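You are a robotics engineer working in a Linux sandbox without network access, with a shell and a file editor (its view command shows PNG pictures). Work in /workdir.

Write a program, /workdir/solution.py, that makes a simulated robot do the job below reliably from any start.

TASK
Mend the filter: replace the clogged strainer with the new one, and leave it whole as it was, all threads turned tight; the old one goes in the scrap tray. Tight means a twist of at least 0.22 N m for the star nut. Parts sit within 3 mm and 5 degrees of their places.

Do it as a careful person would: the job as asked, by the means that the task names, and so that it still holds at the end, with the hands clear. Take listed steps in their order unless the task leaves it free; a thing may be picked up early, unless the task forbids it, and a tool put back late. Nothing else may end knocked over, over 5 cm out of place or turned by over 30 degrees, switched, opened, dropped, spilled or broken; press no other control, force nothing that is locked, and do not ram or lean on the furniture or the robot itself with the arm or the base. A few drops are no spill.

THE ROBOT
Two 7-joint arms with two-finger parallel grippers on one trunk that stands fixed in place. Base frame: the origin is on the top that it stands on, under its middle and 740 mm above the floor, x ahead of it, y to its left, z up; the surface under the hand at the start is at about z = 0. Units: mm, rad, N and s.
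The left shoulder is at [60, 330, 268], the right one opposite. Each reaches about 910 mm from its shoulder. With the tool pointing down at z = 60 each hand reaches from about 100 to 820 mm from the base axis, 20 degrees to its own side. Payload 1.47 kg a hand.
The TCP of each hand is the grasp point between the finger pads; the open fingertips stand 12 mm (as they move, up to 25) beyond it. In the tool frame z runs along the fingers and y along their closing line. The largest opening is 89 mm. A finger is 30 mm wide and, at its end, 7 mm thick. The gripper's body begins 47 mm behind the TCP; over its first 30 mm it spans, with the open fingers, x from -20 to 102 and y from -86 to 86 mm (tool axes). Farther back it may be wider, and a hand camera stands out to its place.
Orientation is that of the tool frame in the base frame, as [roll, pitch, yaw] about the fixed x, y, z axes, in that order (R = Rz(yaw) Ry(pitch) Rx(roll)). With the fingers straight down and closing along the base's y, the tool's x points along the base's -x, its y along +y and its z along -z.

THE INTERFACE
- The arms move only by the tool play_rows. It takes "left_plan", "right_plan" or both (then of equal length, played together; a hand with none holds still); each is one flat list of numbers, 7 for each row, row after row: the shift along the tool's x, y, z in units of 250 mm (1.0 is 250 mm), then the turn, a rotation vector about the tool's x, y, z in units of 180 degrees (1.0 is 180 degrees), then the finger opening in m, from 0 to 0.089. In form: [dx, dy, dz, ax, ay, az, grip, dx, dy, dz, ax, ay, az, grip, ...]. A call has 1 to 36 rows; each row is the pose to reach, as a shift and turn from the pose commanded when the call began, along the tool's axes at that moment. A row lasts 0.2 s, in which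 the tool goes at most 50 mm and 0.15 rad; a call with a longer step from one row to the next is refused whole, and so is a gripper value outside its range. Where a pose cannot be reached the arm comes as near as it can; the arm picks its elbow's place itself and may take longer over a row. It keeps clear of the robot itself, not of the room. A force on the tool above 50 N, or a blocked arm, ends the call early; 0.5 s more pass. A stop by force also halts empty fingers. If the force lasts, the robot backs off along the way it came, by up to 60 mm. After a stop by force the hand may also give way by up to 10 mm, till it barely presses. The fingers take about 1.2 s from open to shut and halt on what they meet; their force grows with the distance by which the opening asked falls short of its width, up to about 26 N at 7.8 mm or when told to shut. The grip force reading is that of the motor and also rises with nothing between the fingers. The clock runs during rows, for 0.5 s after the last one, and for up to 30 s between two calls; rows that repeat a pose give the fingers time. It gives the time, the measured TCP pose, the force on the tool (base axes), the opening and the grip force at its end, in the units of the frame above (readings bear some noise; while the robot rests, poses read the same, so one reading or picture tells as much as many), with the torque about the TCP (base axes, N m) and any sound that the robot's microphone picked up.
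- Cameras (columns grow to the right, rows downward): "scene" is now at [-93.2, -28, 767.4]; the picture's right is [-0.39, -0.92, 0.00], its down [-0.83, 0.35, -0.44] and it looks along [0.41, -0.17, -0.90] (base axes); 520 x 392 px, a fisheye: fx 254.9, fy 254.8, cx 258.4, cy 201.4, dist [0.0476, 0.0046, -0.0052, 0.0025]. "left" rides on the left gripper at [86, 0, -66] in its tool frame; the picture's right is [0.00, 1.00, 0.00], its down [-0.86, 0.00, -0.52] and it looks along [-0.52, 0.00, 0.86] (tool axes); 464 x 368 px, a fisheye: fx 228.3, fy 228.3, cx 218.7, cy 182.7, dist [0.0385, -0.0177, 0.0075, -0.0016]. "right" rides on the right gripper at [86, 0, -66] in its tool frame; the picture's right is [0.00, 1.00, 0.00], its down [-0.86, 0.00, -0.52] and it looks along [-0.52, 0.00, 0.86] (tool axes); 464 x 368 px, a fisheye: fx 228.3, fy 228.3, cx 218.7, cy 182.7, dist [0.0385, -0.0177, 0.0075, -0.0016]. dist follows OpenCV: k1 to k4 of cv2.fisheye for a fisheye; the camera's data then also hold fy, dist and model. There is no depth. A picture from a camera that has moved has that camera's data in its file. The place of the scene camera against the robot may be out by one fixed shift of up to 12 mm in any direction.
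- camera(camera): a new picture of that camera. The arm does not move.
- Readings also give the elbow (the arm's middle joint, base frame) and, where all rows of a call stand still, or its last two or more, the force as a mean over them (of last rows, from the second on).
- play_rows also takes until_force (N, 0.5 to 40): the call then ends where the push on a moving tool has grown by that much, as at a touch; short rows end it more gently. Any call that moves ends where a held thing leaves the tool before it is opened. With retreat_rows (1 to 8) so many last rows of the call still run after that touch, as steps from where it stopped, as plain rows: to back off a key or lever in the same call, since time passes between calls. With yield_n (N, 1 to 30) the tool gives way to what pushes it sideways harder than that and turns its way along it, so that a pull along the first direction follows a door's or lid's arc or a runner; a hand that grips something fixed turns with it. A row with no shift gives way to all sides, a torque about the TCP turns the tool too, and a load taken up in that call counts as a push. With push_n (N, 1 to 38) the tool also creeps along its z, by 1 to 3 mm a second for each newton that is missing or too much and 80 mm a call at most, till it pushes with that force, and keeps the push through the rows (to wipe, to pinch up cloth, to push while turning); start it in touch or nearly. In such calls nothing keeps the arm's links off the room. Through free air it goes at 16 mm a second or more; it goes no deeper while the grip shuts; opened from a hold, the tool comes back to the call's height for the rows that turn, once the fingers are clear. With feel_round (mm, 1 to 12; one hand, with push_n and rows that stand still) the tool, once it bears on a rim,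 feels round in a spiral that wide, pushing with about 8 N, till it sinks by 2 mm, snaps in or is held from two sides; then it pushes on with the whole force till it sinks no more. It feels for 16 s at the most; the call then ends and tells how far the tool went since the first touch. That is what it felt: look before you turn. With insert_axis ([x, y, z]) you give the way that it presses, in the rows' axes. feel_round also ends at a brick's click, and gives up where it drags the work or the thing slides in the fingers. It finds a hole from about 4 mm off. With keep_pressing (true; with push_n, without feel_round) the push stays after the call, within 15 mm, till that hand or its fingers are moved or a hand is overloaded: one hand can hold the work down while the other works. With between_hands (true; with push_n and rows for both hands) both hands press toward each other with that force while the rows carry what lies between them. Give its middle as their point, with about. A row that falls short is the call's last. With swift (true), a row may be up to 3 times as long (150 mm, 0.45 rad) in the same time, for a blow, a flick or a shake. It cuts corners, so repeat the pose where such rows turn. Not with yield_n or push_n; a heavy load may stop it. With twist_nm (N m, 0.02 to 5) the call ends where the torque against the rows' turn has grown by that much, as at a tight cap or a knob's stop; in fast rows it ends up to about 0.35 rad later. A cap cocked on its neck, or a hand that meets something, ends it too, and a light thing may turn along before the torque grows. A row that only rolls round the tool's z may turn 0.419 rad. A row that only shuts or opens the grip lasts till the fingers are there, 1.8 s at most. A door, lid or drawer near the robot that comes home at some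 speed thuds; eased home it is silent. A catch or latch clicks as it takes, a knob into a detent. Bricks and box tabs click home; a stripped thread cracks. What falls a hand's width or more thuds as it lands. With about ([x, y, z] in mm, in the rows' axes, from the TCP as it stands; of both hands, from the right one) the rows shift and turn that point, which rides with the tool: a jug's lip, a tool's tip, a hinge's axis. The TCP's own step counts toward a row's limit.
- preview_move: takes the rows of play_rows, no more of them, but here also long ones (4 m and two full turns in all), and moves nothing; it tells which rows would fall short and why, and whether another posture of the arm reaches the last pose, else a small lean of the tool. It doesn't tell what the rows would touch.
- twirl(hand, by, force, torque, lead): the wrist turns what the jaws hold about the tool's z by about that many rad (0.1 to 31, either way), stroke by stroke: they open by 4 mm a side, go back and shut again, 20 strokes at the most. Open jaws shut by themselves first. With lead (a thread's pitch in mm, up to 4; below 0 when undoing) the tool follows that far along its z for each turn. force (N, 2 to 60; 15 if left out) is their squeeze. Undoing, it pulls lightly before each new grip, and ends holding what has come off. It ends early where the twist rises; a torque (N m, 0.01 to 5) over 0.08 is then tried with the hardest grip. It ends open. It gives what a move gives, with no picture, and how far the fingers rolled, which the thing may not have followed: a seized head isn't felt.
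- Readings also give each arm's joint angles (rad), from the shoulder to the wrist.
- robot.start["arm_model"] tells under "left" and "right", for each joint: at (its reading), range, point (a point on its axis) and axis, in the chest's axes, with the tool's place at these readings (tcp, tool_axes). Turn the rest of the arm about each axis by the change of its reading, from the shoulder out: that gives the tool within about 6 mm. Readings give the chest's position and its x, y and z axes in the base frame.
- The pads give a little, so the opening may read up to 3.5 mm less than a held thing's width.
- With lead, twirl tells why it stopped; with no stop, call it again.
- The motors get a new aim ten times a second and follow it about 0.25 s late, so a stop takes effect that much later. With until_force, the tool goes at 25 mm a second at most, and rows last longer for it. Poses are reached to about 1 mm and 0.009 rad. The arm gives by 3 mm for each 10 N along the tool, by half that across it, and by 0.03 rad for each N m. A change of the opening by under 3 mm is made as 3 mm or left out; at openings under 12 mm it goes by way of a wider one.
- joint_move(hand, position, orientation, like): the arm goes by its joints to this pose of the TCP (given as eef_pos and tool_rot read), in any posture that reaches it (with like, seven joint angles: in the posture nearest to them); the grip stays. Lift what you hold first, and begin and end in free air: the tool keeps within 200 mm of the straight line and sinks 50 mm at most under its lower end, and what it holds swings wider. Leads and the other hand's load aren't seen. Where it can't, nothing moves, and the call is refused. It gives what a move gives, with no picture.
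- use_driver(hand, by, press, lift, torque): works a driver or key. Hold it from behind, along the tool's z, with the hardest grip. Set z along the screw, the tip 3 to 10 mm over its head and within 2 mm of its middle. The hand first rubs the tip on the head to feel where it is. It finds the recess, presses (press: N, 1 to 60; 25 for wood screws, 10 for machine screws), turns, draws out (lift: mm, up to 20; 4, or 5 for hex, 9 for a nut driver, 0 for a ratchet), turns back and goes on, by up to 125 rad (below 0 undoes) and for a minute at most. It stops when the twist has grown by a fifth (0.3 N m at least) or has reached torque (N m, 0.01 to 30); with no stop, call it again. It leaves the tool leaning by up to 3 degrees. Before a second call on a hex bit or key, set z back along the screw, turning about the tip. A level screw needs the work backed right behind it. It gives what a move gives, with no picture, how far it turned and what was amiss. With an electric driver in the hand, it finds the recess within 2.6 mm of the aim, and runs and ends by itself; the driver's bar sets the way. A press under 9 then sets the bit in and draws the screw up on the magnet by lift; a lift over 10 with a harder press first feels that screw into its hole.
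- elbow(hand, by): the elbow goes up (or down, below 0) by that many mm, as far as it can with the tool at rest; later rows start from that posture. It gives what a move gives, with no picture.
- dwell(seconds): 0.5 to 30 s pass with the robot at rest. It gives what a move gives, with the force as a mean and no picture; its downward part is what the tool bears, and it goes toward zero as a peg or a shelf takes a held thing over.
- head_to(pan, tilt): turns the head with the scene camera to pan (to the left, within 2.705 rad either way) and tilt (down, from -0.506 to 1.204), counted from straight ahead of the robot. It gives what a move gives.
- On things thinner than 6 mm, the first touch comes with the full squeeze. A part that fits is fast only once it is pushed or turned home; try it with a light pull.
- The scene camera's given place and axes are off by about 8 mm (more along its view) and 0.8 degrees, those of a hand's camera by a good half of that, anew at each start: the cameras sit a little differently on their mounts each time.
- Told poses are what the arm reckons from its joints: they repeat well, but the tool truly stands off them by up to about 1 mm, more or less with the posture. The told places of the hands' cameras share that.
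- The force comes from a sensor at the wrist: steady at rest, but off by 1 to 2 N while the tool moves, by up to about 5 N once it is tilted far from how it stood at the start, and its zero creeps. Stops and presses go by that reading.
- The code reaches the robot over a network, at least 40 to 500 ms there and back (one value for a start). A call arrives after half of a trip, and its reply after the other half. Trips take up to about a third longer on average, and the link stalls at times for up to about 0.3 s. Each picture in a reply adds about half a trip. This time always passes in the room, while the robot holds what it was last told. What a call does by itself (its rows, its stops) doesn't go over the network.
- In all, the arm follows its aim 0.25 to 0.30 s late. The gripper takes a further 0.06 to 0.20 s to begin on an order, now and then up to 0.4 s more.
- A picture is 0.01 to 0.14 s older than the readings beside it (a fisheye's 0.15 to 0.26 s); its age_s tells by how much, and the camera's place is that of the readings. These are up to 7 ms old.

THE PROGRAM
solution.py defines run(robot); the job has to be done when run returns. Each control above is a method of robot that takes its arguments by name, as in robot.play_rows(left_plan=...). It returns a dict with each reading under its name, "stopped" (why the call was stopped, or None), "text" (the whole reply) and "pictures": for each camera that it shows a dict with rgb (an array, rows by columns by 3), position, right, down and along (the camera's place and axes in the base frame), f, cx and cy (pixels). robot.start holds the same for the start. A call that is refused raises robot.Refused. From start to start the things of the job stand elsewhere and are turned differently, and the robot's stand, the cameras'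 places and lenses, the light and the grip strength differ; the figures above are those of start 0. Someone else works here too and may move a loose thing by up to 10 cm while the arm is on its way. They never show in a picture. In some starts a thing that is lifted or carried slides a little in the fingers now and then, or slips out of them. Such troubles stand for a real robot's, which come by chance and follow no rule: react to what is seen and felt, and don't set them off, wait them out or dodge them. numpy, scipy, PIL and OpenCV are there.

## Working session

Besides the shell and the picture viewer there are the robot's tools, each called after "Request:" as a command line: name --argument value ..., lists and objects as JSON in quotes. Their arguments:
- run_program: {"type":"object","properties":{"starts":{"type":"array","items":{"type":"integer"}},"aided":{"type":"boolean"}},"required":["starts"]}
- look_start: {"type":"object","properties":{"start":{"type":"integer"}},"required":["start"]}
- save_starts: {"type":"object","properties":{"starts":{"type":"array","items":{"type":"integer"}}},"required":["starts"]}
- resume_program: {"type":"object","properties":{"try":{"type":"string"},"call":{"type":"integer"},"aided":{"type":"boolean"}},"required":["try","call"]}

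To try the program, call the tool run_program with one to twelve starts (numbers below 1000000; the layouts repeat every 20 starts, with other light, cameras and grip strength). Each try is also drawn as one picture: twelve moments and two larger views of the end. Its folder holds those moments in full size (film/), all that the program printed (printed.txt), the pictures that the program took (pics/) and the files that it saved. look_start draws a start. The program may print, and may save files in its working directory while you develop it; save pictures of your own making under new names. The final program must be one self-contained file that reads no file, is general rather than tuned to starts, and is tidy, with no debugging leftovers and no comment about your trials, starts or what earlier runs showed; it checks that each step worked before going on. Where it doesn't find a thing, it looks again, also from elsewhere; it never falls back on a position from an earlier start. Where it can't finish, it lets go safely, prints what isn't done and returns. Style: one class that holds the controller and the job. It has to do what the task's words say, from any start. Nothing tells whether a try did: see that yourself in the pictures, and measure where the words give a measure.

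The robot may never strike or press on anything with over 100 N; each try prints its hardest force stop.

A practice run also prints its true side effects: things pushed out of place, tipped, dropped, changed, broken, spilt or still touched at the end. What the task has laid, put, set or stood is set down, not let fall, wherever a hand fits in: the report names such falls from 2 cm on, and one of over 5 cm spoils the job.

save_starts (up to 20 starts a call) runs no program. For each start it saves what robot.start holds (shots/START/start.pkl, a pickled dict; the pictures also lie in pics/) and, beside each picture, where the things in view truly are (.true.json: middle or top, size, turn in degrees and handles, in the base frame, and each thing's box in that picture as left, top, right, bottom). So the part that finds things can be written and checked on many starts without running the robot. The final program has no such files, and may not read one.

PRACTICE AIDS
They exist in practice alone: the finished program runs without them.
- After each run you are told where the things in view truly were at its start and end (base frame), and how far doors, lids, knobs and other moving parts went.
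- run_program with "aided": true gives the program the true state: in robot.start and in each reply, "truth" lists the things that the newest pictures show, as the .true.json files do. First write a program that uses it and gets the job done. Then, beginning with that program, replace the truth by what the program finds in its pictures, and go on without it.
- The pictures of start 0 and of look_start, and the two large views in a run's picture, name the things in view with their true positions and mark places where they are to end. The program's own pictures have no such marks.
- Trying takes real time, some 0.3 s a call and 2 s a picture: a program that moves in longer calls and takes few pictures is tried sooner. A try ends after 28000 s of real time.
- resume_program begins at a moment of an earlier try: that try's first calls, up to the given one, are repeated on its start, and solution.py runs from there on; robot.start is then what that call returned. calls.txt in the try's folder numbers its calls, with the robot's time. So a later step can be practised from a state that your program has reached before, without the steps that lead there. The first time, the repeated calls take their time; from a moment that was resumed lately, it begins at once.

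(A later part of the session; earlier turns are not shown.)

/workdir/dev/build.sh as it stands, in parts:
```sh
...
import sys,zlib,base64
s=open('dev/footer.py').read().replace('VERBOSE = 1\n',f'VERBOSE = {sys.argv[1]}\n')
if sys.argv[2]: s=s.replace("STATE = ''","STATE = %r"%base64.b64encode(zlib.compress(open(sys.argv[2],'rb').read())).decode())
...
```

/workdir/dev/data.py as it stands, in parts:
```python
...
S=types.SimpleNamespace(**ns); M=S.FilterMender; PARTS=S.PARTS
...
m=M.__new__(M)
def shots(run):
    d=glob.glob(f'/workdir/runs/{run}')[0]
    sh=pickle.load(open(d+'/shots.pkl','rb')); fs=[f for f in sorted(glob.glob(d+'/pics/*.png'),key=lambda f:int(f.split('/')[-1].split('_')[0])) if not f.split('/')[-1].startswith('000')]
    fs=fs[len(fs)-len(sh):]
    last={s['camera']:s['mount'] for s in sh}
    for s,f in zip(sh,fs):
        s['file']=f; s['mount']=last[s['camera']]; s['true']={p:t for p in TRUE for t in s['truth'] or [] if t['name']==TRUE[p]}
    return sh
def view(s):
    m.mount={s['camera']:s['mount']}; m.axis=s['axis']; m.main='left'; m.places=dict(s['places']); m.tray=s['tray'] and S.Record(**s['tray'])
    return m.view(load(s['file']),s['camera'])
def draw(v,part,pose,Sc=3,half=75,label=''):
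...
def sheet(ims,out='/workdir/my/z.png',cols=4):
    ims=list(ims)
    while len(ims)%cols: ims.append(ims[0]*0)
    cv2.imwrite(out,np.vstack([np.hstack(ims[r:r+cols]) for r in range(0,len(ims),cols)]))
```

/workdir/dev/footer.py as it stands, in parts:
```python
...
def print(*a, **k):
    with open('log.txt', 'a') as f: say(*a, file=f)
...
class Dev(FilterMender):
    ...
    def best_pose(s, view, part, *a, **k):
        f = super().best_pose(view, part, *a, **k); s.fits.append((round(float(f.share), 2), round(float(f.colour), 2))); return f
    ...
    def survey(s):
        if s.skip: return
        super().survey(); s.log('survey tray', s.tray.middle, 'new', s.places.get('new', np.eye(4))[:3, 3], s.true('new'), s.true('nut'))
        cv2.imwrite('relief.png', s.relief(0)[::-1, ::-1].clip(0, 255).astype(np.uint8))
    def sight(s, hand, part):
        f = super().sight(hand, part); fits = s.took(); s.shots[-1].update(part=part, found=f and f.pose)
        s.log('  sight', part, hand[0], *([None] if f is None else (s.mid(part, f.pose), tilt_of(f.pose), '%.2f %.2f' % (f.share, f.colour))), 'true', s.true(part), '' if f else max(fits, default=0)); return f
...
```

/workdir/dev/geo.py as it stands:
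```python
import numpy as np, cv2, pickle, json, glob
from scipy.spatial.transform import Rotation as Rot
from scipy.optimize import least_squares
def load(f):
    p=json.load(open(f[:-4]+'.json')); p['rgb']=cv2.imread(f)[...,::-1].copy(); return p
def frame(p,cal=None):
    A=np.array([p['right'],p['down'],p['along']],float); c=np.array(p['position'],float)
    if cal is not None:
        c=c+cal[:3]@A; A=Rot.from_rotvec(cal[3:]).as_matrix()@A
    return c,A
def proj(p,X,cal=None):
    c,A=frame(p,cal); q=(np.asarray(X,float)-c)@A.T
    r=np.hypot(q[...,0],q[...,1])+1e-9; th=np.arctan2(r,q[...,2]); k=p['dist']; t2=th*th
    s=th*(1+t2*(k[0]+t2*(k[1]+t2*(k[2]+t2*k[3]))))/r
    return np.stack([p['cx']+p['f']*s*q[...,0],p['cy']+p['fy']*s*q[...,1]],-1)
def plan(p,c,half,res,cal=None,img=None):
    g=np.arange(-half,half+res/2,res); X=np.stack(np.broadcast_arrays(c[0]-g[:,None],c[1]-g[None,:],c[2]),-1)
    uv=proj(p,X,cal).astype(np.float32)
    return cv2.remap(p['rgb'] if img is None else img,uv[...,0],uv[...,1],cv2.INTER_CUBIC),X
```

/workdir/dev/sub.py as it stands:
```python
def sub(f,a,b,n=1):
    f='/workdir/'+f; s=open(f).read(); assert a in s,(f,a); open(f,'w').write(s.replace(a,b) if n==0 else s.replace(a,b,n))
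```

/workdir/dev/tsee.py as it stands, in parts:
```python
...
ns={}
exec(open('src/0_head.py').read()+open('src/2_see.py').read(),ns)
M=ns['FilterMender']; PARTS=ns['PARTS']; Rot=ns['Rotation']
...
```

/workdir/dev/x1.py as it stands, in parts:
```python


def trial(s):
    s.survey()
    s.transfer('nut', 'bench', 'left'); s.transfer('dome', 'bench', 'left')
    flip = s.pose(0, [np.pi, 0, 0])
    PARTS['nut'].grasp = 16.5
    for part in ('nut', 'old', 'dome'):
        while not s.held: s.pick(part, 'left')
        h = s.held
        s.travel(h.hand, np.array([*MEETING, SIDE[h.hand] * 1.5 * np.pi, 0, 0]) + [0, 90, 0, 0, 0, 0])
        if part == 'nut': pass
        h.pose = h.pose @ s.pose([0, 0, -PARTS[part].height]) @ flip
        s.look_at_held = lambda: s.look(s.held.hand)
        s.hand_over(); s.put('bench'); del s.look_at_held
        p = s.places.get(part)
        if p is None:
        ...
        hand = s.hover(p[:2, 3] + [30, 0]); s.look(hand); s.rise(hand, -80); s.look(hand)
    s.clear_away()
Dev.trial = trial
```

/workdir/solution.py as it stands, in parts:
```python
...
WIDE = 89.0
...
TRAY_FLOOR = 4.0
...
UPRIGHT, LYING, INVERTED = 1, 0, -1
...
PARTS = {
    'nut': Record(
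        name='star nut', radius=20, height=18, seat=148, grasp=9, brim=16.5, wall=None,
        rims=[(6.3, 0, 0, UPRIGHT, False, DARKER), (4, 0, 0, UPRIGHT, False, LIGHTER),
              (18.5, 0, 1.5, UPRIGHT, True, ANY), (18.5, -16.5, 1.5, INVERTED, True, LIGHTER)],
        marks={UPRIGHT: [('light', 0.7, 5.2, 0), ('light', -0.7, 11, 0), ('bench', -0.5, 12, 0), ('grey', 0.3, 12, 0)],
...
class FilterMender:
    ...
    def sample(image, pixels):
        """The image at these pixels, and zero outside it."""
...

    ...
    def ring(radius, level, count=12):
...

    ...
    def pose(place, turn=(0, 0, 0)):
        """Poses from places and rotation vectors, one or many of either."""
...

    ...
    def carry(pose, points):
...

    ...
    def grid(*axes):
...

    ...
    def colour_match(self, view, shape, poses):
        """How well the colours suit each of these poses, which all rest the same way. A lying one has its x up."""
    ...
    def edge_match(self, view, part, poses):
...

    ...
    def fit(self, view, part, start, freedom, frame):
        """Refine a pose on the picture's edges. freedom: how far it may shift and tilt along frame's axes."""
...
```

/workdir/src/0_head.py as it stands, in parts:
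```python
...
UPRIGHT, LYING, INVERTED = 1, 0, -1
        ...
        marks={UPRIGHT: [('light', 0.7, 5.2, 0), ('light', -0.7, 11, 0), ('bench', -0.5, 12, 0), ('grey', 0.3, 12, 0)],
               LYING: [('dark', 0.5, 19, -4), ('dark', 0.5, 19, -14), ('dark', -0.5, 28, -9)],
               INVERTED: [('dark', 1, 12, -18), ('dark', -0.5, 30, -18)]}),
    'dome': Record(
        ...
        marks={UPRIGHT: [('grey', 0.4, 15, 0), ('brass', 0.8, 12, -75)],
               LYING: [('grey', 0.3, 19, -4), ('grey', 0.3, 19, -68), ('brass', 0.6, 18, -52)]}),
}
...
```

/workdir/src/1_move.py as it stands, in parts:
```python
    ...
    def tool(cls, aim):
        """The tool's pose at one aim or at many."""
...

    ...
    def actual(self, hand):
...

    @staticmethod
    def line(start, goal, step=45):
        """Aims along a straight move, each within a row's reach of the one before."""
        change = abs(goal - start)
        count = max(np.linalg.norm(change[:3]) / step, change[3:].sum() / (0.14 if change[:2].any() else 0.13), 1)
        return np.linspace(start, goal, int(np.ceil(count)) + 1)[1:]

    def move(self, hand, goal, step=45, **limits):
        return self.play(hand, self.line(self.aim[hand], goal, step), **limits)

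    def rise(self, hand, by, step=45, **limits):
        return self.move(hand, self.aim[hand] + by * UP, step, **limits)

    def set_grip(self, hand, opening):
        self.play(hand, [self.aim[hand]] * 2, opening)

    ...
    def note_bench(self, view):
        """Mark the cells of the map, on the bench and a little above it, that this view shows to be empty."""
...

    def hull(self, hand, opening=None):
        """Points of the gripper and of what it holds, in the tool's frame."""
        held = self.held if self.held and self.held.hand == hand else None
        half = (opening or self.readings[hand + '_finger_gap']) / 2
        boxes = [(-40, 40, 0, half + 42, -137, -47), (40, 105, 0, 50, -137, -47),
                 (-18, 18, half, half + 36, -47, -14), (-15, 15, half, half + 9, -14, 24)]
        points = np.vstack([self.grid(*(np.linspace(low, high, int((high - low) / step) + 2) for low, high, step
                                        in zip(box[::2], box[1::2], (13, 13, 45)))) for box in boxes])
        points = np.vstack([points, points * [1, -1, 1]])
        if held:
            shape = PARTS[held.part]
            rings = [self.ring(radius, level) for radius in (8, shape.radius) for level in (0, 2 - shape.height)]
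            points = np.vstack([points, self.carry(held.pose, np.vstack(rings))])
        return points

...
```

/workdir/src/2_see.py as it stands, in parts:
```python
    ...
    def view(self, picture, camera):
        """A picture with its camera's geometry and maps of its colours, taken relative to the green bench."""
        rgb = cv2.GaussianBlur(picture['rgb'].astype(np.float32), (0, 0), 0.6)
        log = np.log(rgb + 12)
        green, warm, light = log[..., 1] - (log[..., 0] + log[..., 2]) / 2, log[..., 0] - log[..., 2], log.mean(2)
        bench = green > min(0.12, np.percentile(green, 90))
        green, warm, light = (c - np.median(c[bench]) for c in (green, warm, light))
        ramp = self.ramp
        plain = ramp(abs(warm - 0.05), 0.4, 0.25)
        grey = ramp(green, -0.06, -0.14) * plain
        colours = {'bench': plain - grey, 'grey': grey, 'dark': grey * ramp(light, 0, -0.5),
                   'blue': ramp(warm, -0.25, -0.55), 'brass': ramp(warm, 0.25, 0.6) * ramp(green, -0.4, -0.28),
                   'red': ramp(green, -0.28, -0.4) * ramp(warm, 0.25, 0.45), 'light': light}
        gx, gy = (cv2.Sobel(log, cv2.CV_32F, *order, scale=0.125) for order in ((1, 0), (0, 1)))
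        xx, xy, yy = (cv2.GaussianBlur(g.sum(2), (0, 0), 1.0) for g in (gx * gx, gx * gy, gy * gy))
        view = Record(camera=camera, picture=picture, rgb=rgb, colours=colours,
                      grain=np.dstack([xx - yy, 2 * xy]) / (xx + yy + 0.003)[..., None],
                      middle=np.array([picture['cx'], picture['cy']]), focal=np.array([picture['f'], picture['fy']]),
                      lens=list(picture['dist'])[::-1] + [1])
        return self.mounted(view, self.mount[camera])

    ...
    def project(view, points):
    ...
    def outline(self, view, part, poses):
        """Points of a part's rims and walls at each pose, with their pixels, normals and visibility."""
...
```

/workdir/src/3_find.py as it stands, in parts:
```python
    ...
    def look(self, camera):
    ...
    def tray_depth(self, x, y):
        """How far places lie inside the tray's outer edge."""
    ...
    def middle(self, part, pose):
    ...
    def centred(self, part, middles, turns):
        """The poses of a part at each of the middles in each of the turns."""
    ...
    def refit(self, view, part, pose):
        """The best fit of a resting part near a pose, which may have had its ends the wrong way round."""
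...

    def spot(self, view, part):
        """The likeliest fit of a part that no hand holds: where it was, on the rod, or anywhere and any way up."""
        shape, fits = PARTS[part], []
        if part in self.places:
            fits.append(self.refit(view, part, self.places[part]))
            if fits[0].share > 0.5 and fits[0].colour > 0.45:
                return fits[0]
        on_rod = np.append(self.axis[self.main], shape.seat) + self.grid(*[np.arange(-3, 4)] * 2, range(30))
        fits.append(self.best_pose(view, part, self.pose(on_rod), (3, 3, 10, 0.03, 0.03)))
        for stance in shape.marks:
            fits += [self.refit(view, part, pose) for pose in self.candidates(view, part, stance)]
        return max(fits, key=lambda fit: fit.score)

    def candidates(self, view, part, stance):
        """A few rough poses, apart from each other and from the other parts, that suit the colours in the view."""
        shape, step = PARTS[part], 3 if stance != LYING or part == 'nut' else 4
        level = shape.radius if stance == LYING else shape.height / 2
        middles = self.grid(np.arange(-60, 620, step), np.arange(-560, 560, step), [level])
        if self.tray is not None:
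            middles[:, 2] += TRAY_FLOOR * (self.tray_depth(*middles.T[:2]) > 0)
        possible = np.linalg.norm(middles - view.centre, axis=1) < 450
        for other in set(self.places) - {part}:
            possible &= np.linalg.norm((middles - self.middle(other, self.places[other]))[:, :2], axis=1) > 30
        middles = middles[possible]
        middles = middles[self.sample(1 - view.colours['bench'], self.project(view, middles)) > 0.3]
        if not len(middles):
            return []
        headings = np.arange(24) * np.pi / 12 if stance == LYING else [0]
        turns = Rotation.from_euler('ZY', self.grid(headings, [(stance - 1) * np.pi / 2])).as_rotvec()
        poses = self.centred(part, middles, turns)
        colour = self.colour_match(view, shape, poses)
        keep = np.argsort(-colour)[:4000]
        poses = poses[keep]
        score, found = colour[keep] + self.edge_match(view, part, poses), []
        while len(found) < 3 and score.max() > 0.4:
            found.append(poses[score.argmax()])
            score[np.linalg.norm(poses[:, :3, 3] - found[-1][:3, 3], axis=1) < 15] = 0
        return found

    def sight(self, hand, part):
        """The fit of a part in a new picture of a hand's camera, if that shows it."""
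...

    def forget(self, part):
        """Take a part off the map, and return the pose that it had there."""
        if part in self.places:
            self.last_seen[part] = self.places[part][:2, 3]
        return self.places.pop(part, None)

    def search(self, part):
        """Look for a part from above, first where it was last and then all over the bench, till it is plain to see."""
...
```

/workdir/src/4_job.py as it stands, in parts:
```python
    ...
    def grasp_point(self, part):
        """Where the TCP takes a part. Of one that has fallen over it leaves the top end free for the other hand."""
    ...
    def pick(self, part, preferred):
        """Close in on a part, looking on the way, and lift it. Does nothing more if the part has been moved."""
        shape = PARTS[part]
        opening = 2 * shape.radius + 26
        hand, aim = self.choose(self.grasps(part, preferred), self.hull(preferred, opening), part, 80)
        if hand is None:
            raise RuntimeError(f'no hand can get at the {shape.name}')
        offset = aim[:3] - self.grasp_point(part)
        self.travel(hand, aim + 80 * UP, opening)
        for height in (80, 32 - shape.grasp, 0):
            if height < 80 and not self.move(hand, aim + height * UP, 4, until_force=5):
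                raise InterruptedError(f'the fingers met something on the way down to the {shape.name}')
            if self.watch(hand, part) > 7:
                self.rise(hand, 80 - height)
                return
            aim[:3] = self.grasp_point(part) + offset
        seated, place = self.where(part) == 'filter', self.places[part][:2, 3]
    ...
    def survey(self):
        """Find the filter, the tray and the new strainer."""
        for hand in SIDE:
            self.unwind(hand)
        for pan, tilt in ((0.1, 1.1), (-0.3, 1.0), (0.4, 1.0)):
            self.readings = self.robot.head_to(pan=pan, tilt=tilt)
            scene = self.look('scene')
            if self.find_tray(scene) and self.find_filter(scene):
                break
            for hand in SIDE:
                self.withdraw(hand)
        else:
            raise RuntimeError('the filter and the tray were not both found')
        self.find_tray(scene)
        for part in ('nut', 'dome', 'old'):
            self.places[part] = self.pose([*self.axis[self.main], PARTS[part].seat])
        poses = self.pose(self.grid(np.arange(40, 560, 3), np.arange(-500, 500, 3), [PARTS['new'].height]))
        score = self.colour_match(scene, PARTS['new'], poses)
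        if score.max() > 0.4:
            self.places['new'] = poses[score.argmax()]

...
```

```bash
cd /workdir && cut -c1-160 runs/020_start1/log.txt | grep -v "bias" | tail -70
```

```text
#0 t=0 TRANSFER dome bench left
#1 t=0   choose left [291.3   99.98 122.     0.     0.     0.  ]
#5 t=218   sight dome l [290.68 100.44  85.02] 0.0 0.61 0.76 true (290 100 85 t0 y-90) 
#8 t=222   sight dome l [291.85 100.03  84.96] 0.0 0.59 0.77 true (290 100 85 t0 y-90) 
#11 t=227   sight dome l [291.26 100.72  84.92] 0.1 0.58 0.74 true (290 100 85 t0 y-90) 
#15 t=232   hold dome [-0.04  0.96 -8.01] [-0.03 -0.  ] mid [291.54 101.35  84.81] true (290 101 85 t0 y-90) gap 56.1 27.4 F [ 0.41 -0.09  0.19] [(0.65, 0.73), 
#17 t=238   choose left [279.96 -70.96  81.99   0.     0.     0.  ]
#21 t=244   held dome [ 0.8   1.23 -8.67] [-0.95 -0.48] mid [278.68 -70.1   70.88] true (279 -70 70 t0 y-90) gap 56.1 27.2 F [ 0.57  0.08 -1.57] [(0.82, 0.78)]
#28 t=253   sight dome l [282.9  -70.84  44.9 ] 0.0 0.62 0.95 true (281 -70 45 t0 y-90) 
#29 t=253   choose left [178.73 -10.22  34.5    0.     0.     0.  ]
#33 t=258   sight nut l [178.85 -10.22   9.  ] 0.0 0.91 0.62 true (178 -10 9 t0 y174) 
#36 t=264   sight nut l [234.87 -72.89  19.72] 95.9 0.58 0.75 true (206 -81 9 t0 y180) 
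#37 t=272   choose None None
Traceback (most recent call last):
  File "solution.py", line 1190, in run
    job.trial() if hasattr(job, 'trial') else job.mend()
    ~~~~~~~~~^^
  File "solution.py", line 1203, in trial
    while not s.held: s.pick(part, 'left')
                      ~~~~~~^^^^^^^^^^^^^^
  File "solution.py", line 766, in pick
    raise RuntimeError(f'no hand can get at the {shape.name}')
RuntimeError: no hand can get at the star nut

#37 t=272 END {'nut': '(206 -81 9 t0 y180)', 'dome': '(281 -70 45 t0 y-90)', 'new': '(233 225 36 t0 y27)', 'old': '(290 100 76 t0 y-90)'}
```

```bash
cd /workdir && cat >> dev/data.py <<'P'
def crop(v,c,half=75,size=300):
    c=np.clip(m.project(v,np.array(c,float)).astype(int),0,460)
    im=cv2.copyMakeBorder(np.ascontiguousarray(v.picture['rgb'][...,::-1]),200,300,200,300,0)[c[1]+200-half:c[1]+200+half,c[0]+200-half:c[0]+200+half]
    return cv2.resize(im,(size,size),interpolation=cv2.INTER_CUBIC)[::-1,::-1].copy()
def whole(v,size=300):
    return cv2.resize(np.ascontiguousarray(v.picture['rgb'][...,::-1]),(size,size),interpolation=cv2.INTER_AREA)[::-1,::-1].copy()
P
python3 - <<'P'
import sys; sys.path.insert(0,'dev')
from data import *
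s=shots('020_start1')[-1]; v=view(s)
s2=[x for x in shots('019_start1') if x['n']==197][0]; v2=view(s2)
s3=[x for x in shots('019_start1') if x['n']==162][0]; v3=view(s3)
sheet([whole(v),draw(v,'nut',s['found'],2),crop(v2,s2['true']['new']['centre']),crop(v3,s3['true']['new']['centre'])])
P
```

```text
(no output)
```

View /workdir/my/z.png

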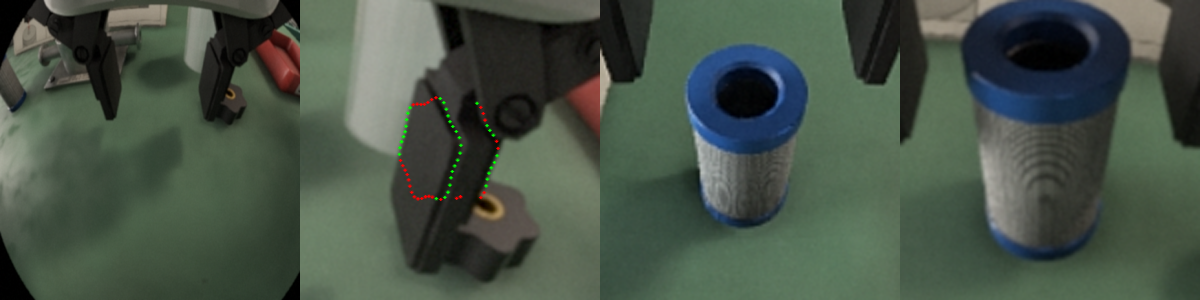

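```bash
cd /workdir && python3 - <<'P'
import sys,re; sys.path.insert(0,'dev')
from sub import sub
sub('src/1_move.py','''    def hull(self, hand, opening=None):
        """Points of the gripper and of what it holds, in the tool's frame."""
        held = self.held if self.held and self.held.hand == hand else None
        half = (opening or self.readings[hand + '_finger_gap']) / 2
        boxes = [(-40, 40, 0, half + 42, -137, -47), (40, 105, 0, 50, -137, -47),
                 (-18, 18, half, half + 36, -47, -14), (-15, 15, half, half + 9, -14, 24)]
        points = np.vstack([self.grid(*(np.linspace(low, high, int((high - low) / step) + 2) for low, high, step
                                        in zip(box[::2], box[1::2], (13, 13, 45)))) for box in boxes])
        points = np.vstack([points, points * [1, -1, 1]])
        if held:
''','''    @staticmethod
    def boxes(opening):
        """Opposite corners of boxes round the gripper's camera, body, links and fingers, in the tool's frame."""
        half = opening / 2
        side = np.array([[(40, 0, -137), (105, 50, -47)], [(-40, 0, -137), (40, half + 42, -47)],
                         [(-18, half, -47), (18, half + 36, -14)], [(-15, half, -14), (15, half + 9, 24)]])
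        return np.vstack([side, side * [1, -1, 1]])

    def hull(self, hand, opening=None):
        """Points of the gripper and of what it holds, in the tool's frame."""
        held = self.held if self.held and self.held.hand == hand else None
        points = np.vstack([self.grid(*map(np.linspace, one, other, (abs(other - one) / (13, 13, 45)).astype(int) + 2))
                            for one, other in self.boxes(opening or self.readings[hand + '_finger_gap'])])
        if held:
''')
F='src/3_find.py'; s=open(F).read()
a=s.index('    def spot'); b=s.index('    def forget')
s=s[:a]+'''    def spot(self, view, part):
        """The likeliest fit of a part that may be anywhere, on the rod or on the bench, and any way up."""
        shape = PARTS[part]
        on_rod = np.append(self.axis[self.main], shape.seat) + self.grid(*[np.arange(-3, 4)] * 2, range(30))
        fits = [self.best_pose(view, part, self.pose(on_rod), (3, 3, 10, 0.03, 0.03))]
        for stance in shape.marks:
            fits += [self.refit(view, part, pose) for pose in self.candidates(view, part, stance)]
        return max(fits, key=lambda fit: fit.score)

    def behind_gripper(self, view, points):
        """Which points the wide open gripper hides from its own camera."""
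        into_tool = np.linalg.inv(self.tool(self.actual(view.camera)))
        eye, points = self.carry(into_tool, view.centre[None]), self.carry(into_tool, points)
        depths = (self.boxes(WIDE)[:, :, None] - eye) / (points - eye + 1e-9)
        enters, leaves = depths.min(1).max(-1), depths.max(1).min(-1)
        return ((0 < enters) & (enters < leaves)).any(0)

    def candidates(self, view, part, stance):
        """A few rough poses, apart from each other and from the other parts, that suit the colours in the view."""
        shape, step = PARTS[part], 3 if stance != LYING or part == 'nut' else 4
        level = shape.radius if stance == LYING else shape.height / 2
        middles = self.grid(np.arange(-60, 620, step), np.arange(-560, 560, step), [level])
        middles[:, 2] += TRAY_FLOOR * (self.tray_depth(*middles.T[:2]) > 0)
        possible = (np.linalg.norm(middles - view.centre, axis=1) < 450) & ~self.behind_gripper(view, middles)
        for other in self.places:
            possible &= np.linalg.norm((middles - self.middle(other, self.places[other]))[:, :2], axis=1) > 30
        middles, ground = middles[possible], view.colours['bench'] + view.colours['red']
        beside = self.sample(ground, self.project(view, middles[:, None] + self.ring(shape.radius + 12, 0))).mean(1)
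        middles = middles[(self.sample(1 - ground, self.project(view, middles)) > 0.3) & (beside > 0.25)]
        if not len(middles):
            return []
        headings = np.arange(24) * np.pi / 12 if stance == LYING else [0]
        turns = Rotation.from_euler('ZY', self.grid(headings, [(stance - 1) * np.pi / 2])).as_rotvec()
        poses = self.centred(part, middles, turns)
        colour = self.colour_match(view, shape, poses)
        keep = np.argsort(-colour)[:4000]
        poses = poses[keep]
        score, found = colour[keep] + self.edge_match(view, part, poses), []
        while len(found) < 3 and score.max() > 0.4:
            found.append(poses[score.argmax()])
            score[np.linalg.norm(poses[:, :3, 3] - found[-1][:3, 3], axis=1) < 15] = 0
        return found

    def sight(self, hand, part, near=None):
        """The fit of a part in a new picture of a hand's camera, near a pose or anywhere, if the picture shows it."""
        view = self.look(hand)
        self.note_bench(view)
        found = self.spot(view, part) if near is None else self.refit(view, part, near)
        return found if found.share > 0.45 and found.colour > 0.4 else None

    def watch(self, hand, part):
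        """Bring a part's pose up to date. If it isn't where it was, it is taken off the map and the result is False."""
        found = self.sight(hand, part, self.forget(part))
        if found:
            self.places[part] = found.pose
        return bool(found)

'''+s[b:]
open(F,'w').write(s)
F='src/4_job.py'
sub(F,"            if self.watch(hand, part) > 6:\n","            if not self.watch(hand, part) or self.stance(self.places[part]) != stance:\n")
sub(F,"        offset = aim[:3] - self.grasp_point(part)\n","        offset, stance = aim[:3] - self.grasp_point(part), self.stance(self.places[part])\n")
sub(F,"raise RuntimeError(f'no hand can get at","raise InterruptedError(f'no hand can get at")
sub(F,"            self.places['new'] = poses[score.argmax()]","            self.last_seen['new'] = poses[score.argmax(), :2, 3]")
D='dev/footer.py'
sub(D,"def sight(s, hand, part):\n        f = super().sight(hand, part);","def sight(s, hand, part, near=None):\n        f = super().sight(hand, part, near);")
sub(D,"update(part=part, found=f and f.pose)","update(part=part, found=f and f.pose, near=near)")
sub(D,"s.places.get('new', np.eye(4))[:3, 3]","s.last_seen.get('new')")
sub('dev/x1.py',"        while not s.held: s.pick(part, 'left')","        while not s.held:\n            if part not in s.places: s.search(part)\n            s.pick(part, 'left')")
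sub('dev/data.py',"    return m.view(load","    m.actual=lambda h:None; m.tool=lambda a:s['tool']\n    return m.view(load")
P
dev/build.sh 1 runs/019_start1/state_114.pkl && cat dev/x1.py >> solution.py
```

```text
1202 solution.pyTraceback (most recent call last):
  File "<stdin>", line 90, in <module>
  File "/workdir/dev/sub.py", line 2, in sub
    f='/workdir/'+f; s=open(f).read(); assert a in s,(f,a); open(f,'w').write(s.replace(a,b) if n==0 else s.replace(a,b,n))
                                              ^^^^^^
AssertionError: ('/workdir/src/4_job.py', '            if self.watch(hand, part) > 6:\n')
```

Request:
resume_program --try "019_start1" --call 114 --aided true

```text
start 1: the program ran to its end; ended at 216 s after 3 calls; force stops 0; side effects: none; picture: runs/021_start1/film.png
truly, at the start (base frame, mm): strainer middle [233.0, 225.0, 36.0], turned 27.0 degrees; filter dome middle [290.0, 100.0, 85.0], turned -90.0 degrees; star nut middle [290.0, 100.0, 139.0], turned -90.0 degrees; clogged strainer middle [290.0, 100.0, 76.0], turned -90.0 degrees; scrap top [320.0, -260.0, 4.0], turned -90.0 degrees; leaflet middle [485.0, 185.0, 133.0], turned -94.0 degrees; scrap tray middle [320.0, -260.0, 18.0], turned -90.0 degrees
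truly, at the end (base frame, mm): strainer middle [233.0, 225.0, 36.0], turned 27.0 degrees; filter dome middle [290.0, 100.0, 85.0], turned -90.0 degrees; star nut middle [178.0, -10.0, 9.0], turned 174.0 degrees; clogged strainer middle [290.0, 100.0, 76.0], turned -90.0 degrees; scrap top [320.0, -260.0, 4.0], turned -90.0 degrees; leaflet middle [485.0, 185.0, 133.0], turned -94.0 degrees; scrap tray middle [320.0, -260.0, 18.0], turned -90.0 degrees
 > 7:
       ~~~~~~~~~~^^^^^^^^^^^^
  File "solution.py", line 686, in watch
    found = self.sight(hand, part, self.forget(part))
TypeError: Dev.sight() takes 3 positional arguments but 4 were given
```

```bash
cd /workdir && cut -c1-130 runs/021_start1/log.txt | grep -v "bias" | tail -n +9
```

```text
                                        ~~~~~~~~~~^^^^^^^^^^^^^^^^^^^^^^^^^
  File "solution.py", line 1170, in transfer
    s.log('TRANSFER', *a); s.snap(); return super().transfer(*a)
                                            ~~~~~~~~~~~~~~~~^^^^
  File "solution.py", line 946, in transfer
    self.pick(part, preferred)
    ~~~~~~~~~^^^^^^^^^^^^^^^^^
  File "solution.py", line 780, in pick
    if self.watch(hand, part) > 7:
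       ~~~~~~~~~~^^^^^^^^^^^^
  File "solution.py", line 686, in watch
    found = self.sight(hand, part, self.forget(part))
TypeError: Dev.sight() takes 3 positional arguments but 4 were given

#3 t=216 END {'nut': '(178 -10 9 t0 y174)', 'dome': '(290 100 85 t0 y-90)', 'new': '(233 225 36 t0 y27)', 'old': '(290 100 76 t0 y
```

```bash
cd /workdir && python3 - <<'P' && dev/build.sh 1 runs/019_start1/state_114.pkl && cat dev/x1.py >> solution.py
import sys,re; sys.path.insert(0,'dev')
from sub import sub
F='src/4_job.py'
sub(F,"            if self.watch(hand, part) > 7:\n","            if not self.watch(hand, part) or self.stance(self.places[part]) != stance:\n")
sub(F,"        offset = aim[:3] - self.grasp_point(part)\n","        offset, stance = aim[:3] - self.grasp_point(part), self.stance(self.places[part])\n")
sub(F,"raise RuntimeError(f'no hand can get at","raise InterruptedError(f'no hand can get at")
sub(F,"            self.places['new'] = poses[score.argmax()]","            self.last_seen['new'] = poses[score.argmax(), :2, 3]")
D='dev/footer.py'
sub(D,"def sight(s, hand, part):\n        f = super().sight(hand, part);","def sight(s, hand, part, near=None):\n        f = super().sight(hand, part, near);")
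sub(D,"update(part=part, found=f and f.pose)","update(part=part, found=f and f.pose, near=near)")
sub(D,"s.places.get('new', np.eye(4))[:3, 3]","s.last_seen.get('new')")
sub('dev/x1.py',"        while not s.held: s.pick(part, 'left')","        while not s.held:\n            if part not in s.places: s.search(part)\n            s.pick(part, 'left')")
sub('dev/data.py',"    return m.view(load","    m.actual=lambda h:None; m.tool=lambda a:s['tool']\n    return m.view(load")
P
```

```text
1202 solution.py
```

Request:
resume_program --try "019_start1" --call 114 --aided true

```text
start 1: the program ran to its end; ended at 582 s after 210 calls; force stops 0; side effects: none; picture: runs/022_start1/film.png
truly, at the start (base frame, mm): strainer middle [233.0, 225.0, 36.0], turned 27.0 degrees; filter dome middle [290.0, 100.0, 85.0], turned -90.0 degrees; star nut middle [290.0, 100.0, 139.0], turned -90.0 degrees; clogged strainer middle [290.0, 100.0, 76.0], turned -90.0 degrees; scrap top [320.0, -260.0, 4.0], turned -90.0 degrees; leaflet middle [485.0, 185.0, 133.0], turned -94.0 degrees; scrap tray middle [320.0, -260.0, 18.0], turned -90.0 degrees
truly, at the end (base frame, mm):
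```

```bash
cd /workdir && cut -c1-130 runs/022_start1/log.txt | grep -v "bias" | tail -n +9
```

```text
#28 t=252   sight dome l [281.94 -69.24  45.01] 0.0 0.66 0.95 true (281 -69 45 t0 y-90) 
#29 t=252   choose left [178.73 -10.22  34.5    0.     0.     0.  ]
#33 t=256   sight nut l [178.56 -10.15   8.99] 0.0 0.87 0.67 true (178 -10 9 t0 y174) 
#36 t=262   sight nut l None true (206 -81 9 t0 y180) (0.07, -0.49)
#37 t=264   search nut
#41 t=267   sight nut l [350.79 140.05   9.  ] 180.0 0.50 0.58 true (206 -81 9 t0 y180) 
#45 t=276   sight nut l [208.05 -81.99   9.01] 180.0 0.75 1.00 true (206 -81 9 t0 y180) 
#46 t=276   choose left [207.26 -81.99  37.37   0.     0.27   0.  ]
#49 t=285   sight nut l [207.29 -81.59   9.01] 0.0 0.94 0.63 true (206 -81 9 t0 y180) 
#51 t=286   choose left [207.29 -81.59  34.51   0.     0.     0.  ]
#54 t=289   sight nut l [206.84 -81.47   9.02] 0.0 0.94 0.65 true (206 -81 9 t0 y180) 
#57 t=295   sight nut l [206.83 -81.4    9.01] 0.0 0.84 0.71 true (206 -81 9 t0 y180) 
#60 t=299   sight nut l [206.74 -81.23   9.04] 0.0 0.90 0.67 true (206 -81 9 t0 y180) 
#64 t=303   hold nut [-0.04  0.84 16.38] [ 0.13 -0.02] mid [206.71 -80.07   9.02] true (206 -80 9 t0 y180) gap 39.9 27.3 F [0.5  0
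#67 t=314   HAND OVER
#82 t=347   handed nut [ 0.82  2.8  17.11] [-0.14 -0.15] mid [ 352.76 -105.22  318.49] true (350 -106 318 t179 y-90) gap 39.9 27.8
#84 t=353   choose right [ 379.22 -107.2    35.11   -3.14    0.      0.  ]
#95 t=369   sight nut r [ 379.75 -106.13    9.01] 180.0 0.76 1.00 true (379 -107 9 t180 y-180) 
#105 t=386   choose left [291.3   99.98 112.     0.     0.     0.  ]
#108 t=391   sight old l [290.87 100.43  75.96] 0.0 0.72 0.80 true (290 100 76 t0 y-90) 
#111 t=396   sight old l [290.74 100.71  75.86] 0.1 0.67 0.96 true (290 100 76 t0 y-90) 
#114 t=401   sight old l [291.01 100.7   75.64] 0.1 0.72 1.05 true (290 100 76 t0 y-90) 
#118 t=406   hold old [0.36 0.78 0.  ] [-0.13 -0.23] mid [291.24 101.59  75.49] true (290 100 76 t0 y-90) gap 38.1 28.9 F [ 0.01 -
#120 t=419   HAND OVER
#135 t=452   handed old [-0.71  2.55 -1.31] [-0.16  0.3 ] mid [353.28 -89.61 310.91] true (290 100 76 t0 y-90) gap 38.1 27.7 F [-0
#137 t=459   choose right [179.29 -12.55  70.69   0.     0.     0.  ]
#148 t=474   sight old r [181.5  -11.36  35.95] 0.0 0.84 0.80 true (290 100 76 t0 y-90) 
#157 t=486   choose left [281.96 -69.24  82.01   0.     0.     0.  ]
#160 t=490   sight dome l [280.89 -68.49  44.97] 0.0 0.66 0.97 true (281 -69 45 t0 y-90) 
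#163 t=494   sight dome l [280.58 -68.4   44.9 ] 0.0 0.65 0.96 true (281 -69 45 t0 y-90) 
#166 t=500   sight dome l [280.06 -68.54  44.7 ] 0.1 0.60 0.89 true (281 -69 45 t0 y-90) 
#170 t=505   hold dome [ 0.14  1.2  -7.36] [-0.16 -0.17] mid [280.25 -67.52  44.55] true (281 -69 45 t0 y-90) gap 56.1 27.5 F [0.2
#173 t=516   HAND OVER
#188 t=550   handed dome [-0.48  3.32 -3.63] [-0.15  0.63] mid [353.05 -85.64 303.83] true (281 -69 45 t0 y-90) gap 56.1 27.6 F [-
#190 t=556   choose right [259.53 -93.32  86.37   0.     0.     0.  ]
#201 t=571   sight dome r [258.99 -91.85  45.12] 180.0 0.53 0.68 true (281 -69 45 t0 y-90) 
#210 t=581 END {'nut': '(379 -107 9 t180 y-180)', 'dome': '(281 -69 45 t0 y-90)', 'new': '(233 225 36 t0 y27)', 'old': '(290 100 7
```

```bash
cd /workdir && python3 - <<'P'
import sys; sys.path.insert(0,'dev')
from data import *
sh=shots('022_start1')
print([(s['n'],s['camera'],len(s['truth'])) for s in sh])
ims=[]
for s in sh:
    for lo,hi,c in ((95,104,(379,-106,9)),(148,156,(181,-11,36)),(201,210,(259,-92,45))):
        if lo<=s['n']<=hi and s['n']!=0: v=view(s); ims.append(crop(v,c,45 if lo==95 else 60,260))
s=[x for x in sh if x['n']==41][0]; v=view(s); ims.append(cv2.resize(draw(v,'nut',s['found'],2),(260,260)))
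sheet(ims,cols=5)
P
```

```text
[(5, 'left', 7), (8, 'left', 7), (11, 'left', 7), (15, 'left', 7), (21, 'left', 7), (28, 'left', 7), (33, 'left', 7), (36, 'left', 6), (41, 'left', 7), (45, 'left', 7), (49, 'left', 7), (54, 'left', 7), (57, 'left', 7), (60, 'left', 7), (64, 'left', 7), (70, 'left', 7), (88, 'right', 7), (95, 'right', 7), (100, 'right', 7), (103, 'right', 7), (108, 'left', 7), (111, 'left', 7), (114, 'left', 7), (118, 'left', 7), (123, 'left', 7), (141, 'right', 7), (148, 'right', 7), (153, 'left', 7), (156, 'left', 7), (160, 'left', 7), (163, 'left', 7), (166, 'left', 7), (170, 'left', 7), (176, 'left', 7), (194, 'right', 7), (201, 'right', 7), (205, 'right', 7), (208, 'right', 7)]
```

View /workdir/my/z.png

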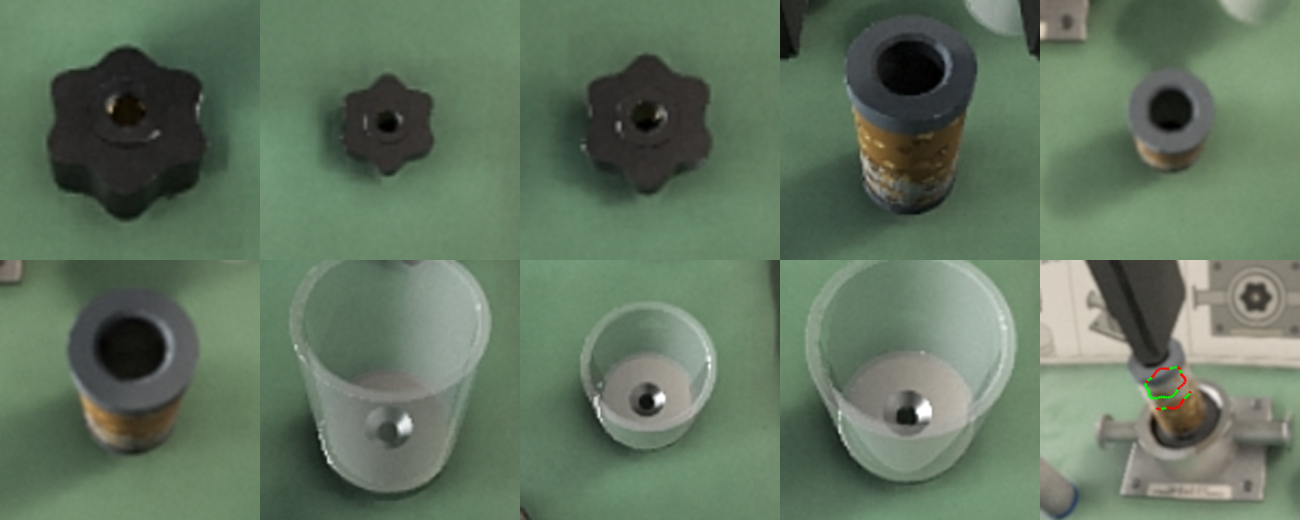

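```bash
cd /workdir && python3 - <<'P'
import sys,re; sys.path.insert(0,'dev')
from sub import sub
H='src/0_head.py'
sub(H,"""               LYING: [('dark', 0.5, 19, -4), ('dark', 0.5, 19, -14), ('dark', -0.5, 28, -9)],
               INVERTED: [('dark', 1, 12, -18), ('dark', -0.5, 30, -18)]}),""","""               LYING: [('dark', 0.2, 19, -4), ('dark', 0.2, 19, -14), ('ground', -0.5, 19, -9), ('ground', 0.5, 28, -9)],
               INVERTED: [('dark', 0.4, 13, -17), ('ground', -0.5, 13, -17), ('ground', 0.5, 30, -17),
                          ('light', -0.8, 5.2, -18), ('light', 0.8, 12, -17)]}),""")
sub(H,"""               LYING: [('grey', 0.3, 19, -4), ('grey', 0.3, 19, -68), ('brass', 0.6, 18, -52)]}),""","""               LYING: [('grey', 0.3, 19, -4), ('grey', 0.3, 19, -68), ('brass', 0.6, 18, -52)],
               INVERTED: [('grey', 0.4, 15, -72), ('brass', 0.8, 12, -25)]}),""")
sub('src/2_see.py',"""        gx, gy = (cv2""","""        colours['ground'] = colours['bench'] + colours['red']
        gx, gy = (cv2""")
sub('src/3_find.py',"view.colours['bench'] + view.colours['red']","view.colours['ground']")
P
cat > dev/t4.py <<'P'
import sys; sys.path.insert(0,'dev')
from data import *
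ims=[]
for run,part,ns,c,inv in (('022_start1','nut',(95,100,103),(379.5,-106,9),1),('022_start1','nut',(45,49,54,57,60),(206.8,-81.4,9),0),('017_start2','nut',(111,),(159,9.5,9),0),
   ('022_start1','old',(148,153,156),(181.5,-11,36),1),('022_start1','dome',(201,205,208),(259,-92,45),1),('022_start1','dome',(28,160,163,166),(281,-69,45),0),('017_start2','dome',(238,243,246,276,279,282),(114.7,55,45),1)):
    for s in shots(run):
        if s['n'] in ns:
            v=view(s); out=[]
            for flip in (inv,1-inv):
                p=m.centred(part,np.array(c)+m.grid(*[np.arange(-6,7)]*2,[0]),[[np.pi*flip,0,0]])
                f=m.best_pose(v,part,p,S.STANDING); out.append('%.2f %.2f = %.2f'%(f.share,f.colour,f.score))
                if flip==inv and part=='dome' and inv: ims.append(draw(v,part,f.pose,2))
            print(part,s['n'],'inv' if inv else 'up ',' | '.join(out))
sheet(ims[:8])
P
python3 dev/t4.py
```

```text
nut 95 inv 0.78 0.85 = 1.18 | 0.75 0.35 = 0.92
nut 100 inv 0.76 0.98 = 1.16 | 0.71 0.24 = 0.83
nut 103 inv 0.75 0.86 = 1.15 | 0.73 0.35 = 0.90
nut 45 up  0.79 0.58 = 1.08 | 0.75 0.59 = 1.04
nut 49 up  0.94 0.63 = 1.25 | 0.75 0.61 = 1.05
nut 54 up  0.93 0.65 = 1.26 | 0.75 0.56 = 1.03
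nut 57 up  0.84 0.71 = 1.19 | 0.73 0.58 = 1.02
nut 60 up  0.90 0.67 = 1.24 | 0.63 0.56 = 0.91
nut 111 up  0.88 0.80 = 1.28 | 0.28 0.78 = 0.67
old 148 inv 0.71 0.86 = 1.11 | 0.83 0.80 = 1.23
old 153 inv 0.61 0.40 = 0.81 | 0.71 0.47 = 0.94
old 156 inv 0.56 0.57 = 0.84 | 0.61 0.59 = 0.90
dome 201 inv 0.50 0.68 = 0.84 | 0.62 0.40 = 0.82
dome 205 inv 0.45 0.82 = 0.85 | 0.76 0.63 = 1.07
dome 208 inv 0.46 0.76 = 0.84 | 0.58 0.47 = 0.81
dome 28 up  0.65 0.95 = 1.05 | 0.38 0.51 = 0.64
dome 160 up  0.66 0.97 = 1.06 | 0.41 0.68 = 0.75
dome 163 up  0.66 0.96 = 1.06 | 0.51 0.49 = 0.75
dome 166 up  0.58 0.89 = 0.98 | 0.37 0.46 = 0.61
dome 238 inv 0.56 0.97 = 0.96 | 0.75 0.89 = 1.15
dome 243 inv 0.44 0.78 = 0.83 | 0.53 0.57 = 0.82
dome 246 inv 0.45 0.75 = 0.83 | 0.47 0.52 = 0.73
dome 276 inv 0.49 0.78 = 0.88 | 0.53 0.57 = 0.82
dome 279 inv 0.48 0.76 = 0.85 | 0.51 0.52 = 0.76
dome 282 inv 0.44 0.72 = 0.80 | 0.50 0.52 = 0.76
```

View /workdir/my/z.png

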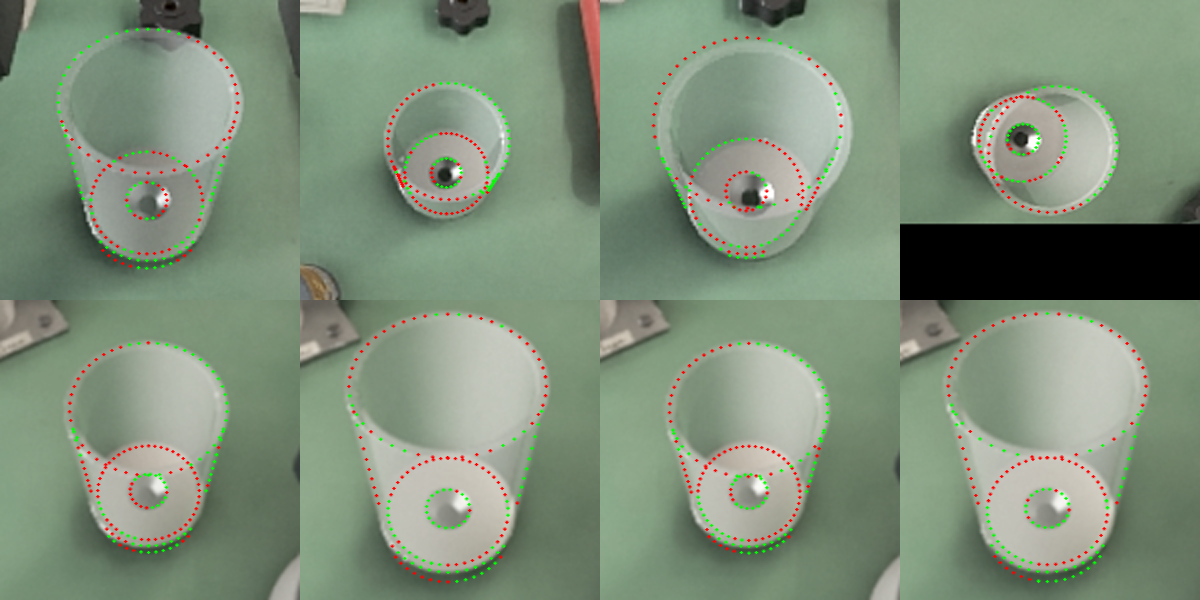

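```bash
cd /workdir && cat > dev/t5.py <<'P'
import sys; sys.path.insert(0,'dev')
from data import *
import copy
part='dome'
items=[]
for run,ns,c,inv in (('022_start1',(201,205,208),(259,-92,45),1),('022_start1',(28,160,163,166),(281,-69,45),0),('017_start2',(238,243,246,276,279,282),(114.7,55,45),1),('017_start2',(143,208,211,214),(242.5,-70,45),0)):
    for s in shots(run):
        if s['n'] in ns: items.append((view(s),np.array(c,float),inv))
for run in ('017_start0','017_start1'):
    for s in shots(run):
        t=s['true'].get('dome')
        if t and not s['held'] and s['camera']!='scene' and t['centre'][2]==45 and np.linalg.norm(s['tool'][:2,3]-t['centre'][:2])<10: items.append((view(s),np.array(t['centre'],float),0))
print(len(items))
sh=PARTS[part]; sh.wall=(28,-32,-85)
sh.rims=[(28,0,0,1,True,S.ANY),(4.8,0,0,1,False,S.ANY),(28,-12,0,0,True,S.ANY),(25.5,-9,0,-1,False,S.ANY),(8,-9,0,-1,False,S.ANY),(28,-90,0,-1,True,S.ANY),(25,-90,0,-1,False,S.ANY)]
def grad(v,pose):
    _,px,n,_,seen=(a[0] for a in m.outline(v,part,pose[None]))
    px,n=px[seen],n[seen]
    if not len(px): return 0
    a,b=m.sample(v.rgb,px+0.5*n),m.sample(v.rgb,px-0.5*n)
    return np.minimum(np.linalg.norm(a-b,axis=1)/(a.mean(1)+20),0.15).sum()
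for it in range(3):
    poses=[];sc=[]
    for v,c,inv in items:
        f=m.best_pose(v,part,m.centred(part,c+m.grid(*[np.arange(-4,5)]*2,[0]),[[np.pi*inv,0,0]]),S.STANDING); poses.append(f.pose); sc.append(f.share)
    print(np.array(sc))
    rims=list(sh.rims); wall=sh.wall; sh.wall=None; new=[]
    for r in rims:
        res=[]
        for dr in np.arange(-2,2.1,0.25):
            for dl in np.arange(-4,4.1,0.5):
                sh.rims=[(r[0]+dr,r[1]+dl)+r[2:]]
                res.append((sum(grad(v,p) for (v,_,_),p in zip(items,poses)),r[0]+dr,r[1]+dl))
        res.sort(reverse=True); print(r[:2],'->',np.array(res[0]),'was',[round(x[0],1) for x in res if x[1:]==r[:2]]); new.append(res[0][1:]+r[2:])
    res=[]
    sh.rims=[(1,0,0,0,False,S.ANY)]
    for r in np.arange(25,30,0.25):
        sh.wall=(r,)+wall[1:]; res.append((sum(grad(v,p) for (v,_,_),p in zip(items,poses)),r))
    print('wall',max(res)); sh.wall=(max(res)[1],)+wall[1:]; sh.rims=new
P
time python3 dev/t5.py
```

```text
27
[0.58 0.62 0.5  0.67 0.67 0.56 0.51 0.66 0.51 0.48 0.51 0.48 0.52 0.64 0.78 0.72 0.77 0.73 0.73 0.7  0.87 0.81 0.63 0.65 0.61 0.69 0.78]
(28, 0) -> [105.91  27.75   0.  ] was [np.float32(102.0)]
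(4.8, 0) -> [48.93  4.8  -0.5 ] was [np.float32(47.4)]
(28, -12) -> [ 54.03  27.75 -12.  ] was [np.float32(52.4)]
(25.5, -9) -> [ 47.15  27.5  -12.5 ] was [np.float32(22.7)]
(8, -9) -> [ 21.46   9.75 -12.  ] was [np.float32(13.1)]
(28, -90) -> [ 67.11  28.   -90.  ] was [np.float32(67.1)]
(25, -90) -> [ 38.93  27.   -91.5 ] was [np.float32(24.7)]
wall (np.float32(50.248234), np.float64(27.75))
[0.7  0.81 0.81 0.81 0.68 0.64 0.57 0.77 0.76 0.72 0.77 0.74 0.67 0.72 0.78 0.81 0.69 0.84 0.75 0.77 0.91 0.89 0.74 0.72 0.68 0.81 0.84]
(np.float64(27.75), np.float64(0.0)) -> [108.19  27.5    0.  ] was [np.float32(105.2)]
(np.float64(4.8), np.float64(-0.5)) -> [50.1   4.55 -0.5 ] was [np.float32(49.6)]
(np.float64(27.75), np.float64(-12.0)) -> [ 55.49  27.5  -12.5 ] was [np.float32(55.5)]
(np.float64(27.5), np.float64(-12.5)) -> [ 49.29  28.25 -12.  ] was [np.float32(47.8)]
(np.float64(9.75), np.float64(-12.0)) -> [ 21.58   9.5  -13.  ] was [np.float32(21.3)]
(np.float64(28.0), np.float64(-90.0)) -> [ 67.84  28.   -90.  ] was [np.float32(67.8)]
(np.float64(27.0), np.float64(-91.5)) -> [ 51.17  28.   -90.  ] was [np.float32(39.5)]
wall (np.float32(51.49771), np.float64(27.5))
[0.84 0.94 0.89 0.83 0.73 0.81 0.76 0.87 0.86 0.82 0.86 0.82 0.77 0.81 0.76 0.83 0.74 0.89 0.78 0.83 0.93 0.9  0.81 0.72 0.79 0.85 0.86]
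(np.float64(27.5), np.float64(0.0)) -> [108.58  27.5    0.  ] was [np.float32(108.6)]
(np.float64(4.55), np.float64(-0.5)) -> [50.61  4.55 -0.5 ] was [np.float32(50.6)]
(np.float64(27.5), np.float64(-12.5)) -> [ 55.71  27.5  -12.  ] was [np.float32(55.7)]
(np.float64(28.25), np.float64(-12.0)) -> [ 49.36  28.   -12.  ] was [np.float32(49.3)]
(np.float64(9.5), np.float64(-13.0)) -> [ 21.42   9.5  -12.5 ] was [np.float32(21.4)]
(np.float64(28.0), np.float64(-90.0)) -> [ 68.21  28.   -90.  ] was [np.float32(68.2)]
(np.float64(28.0), np.float64(-90.0)) -> [ 51.58  28.   -90.  ] was [np.float32(51.6)]
wall (np.float32(51.945698), np.float64(27.5))
real	2m18.017s
user	2m17.157s
sys	0m1.019s
```

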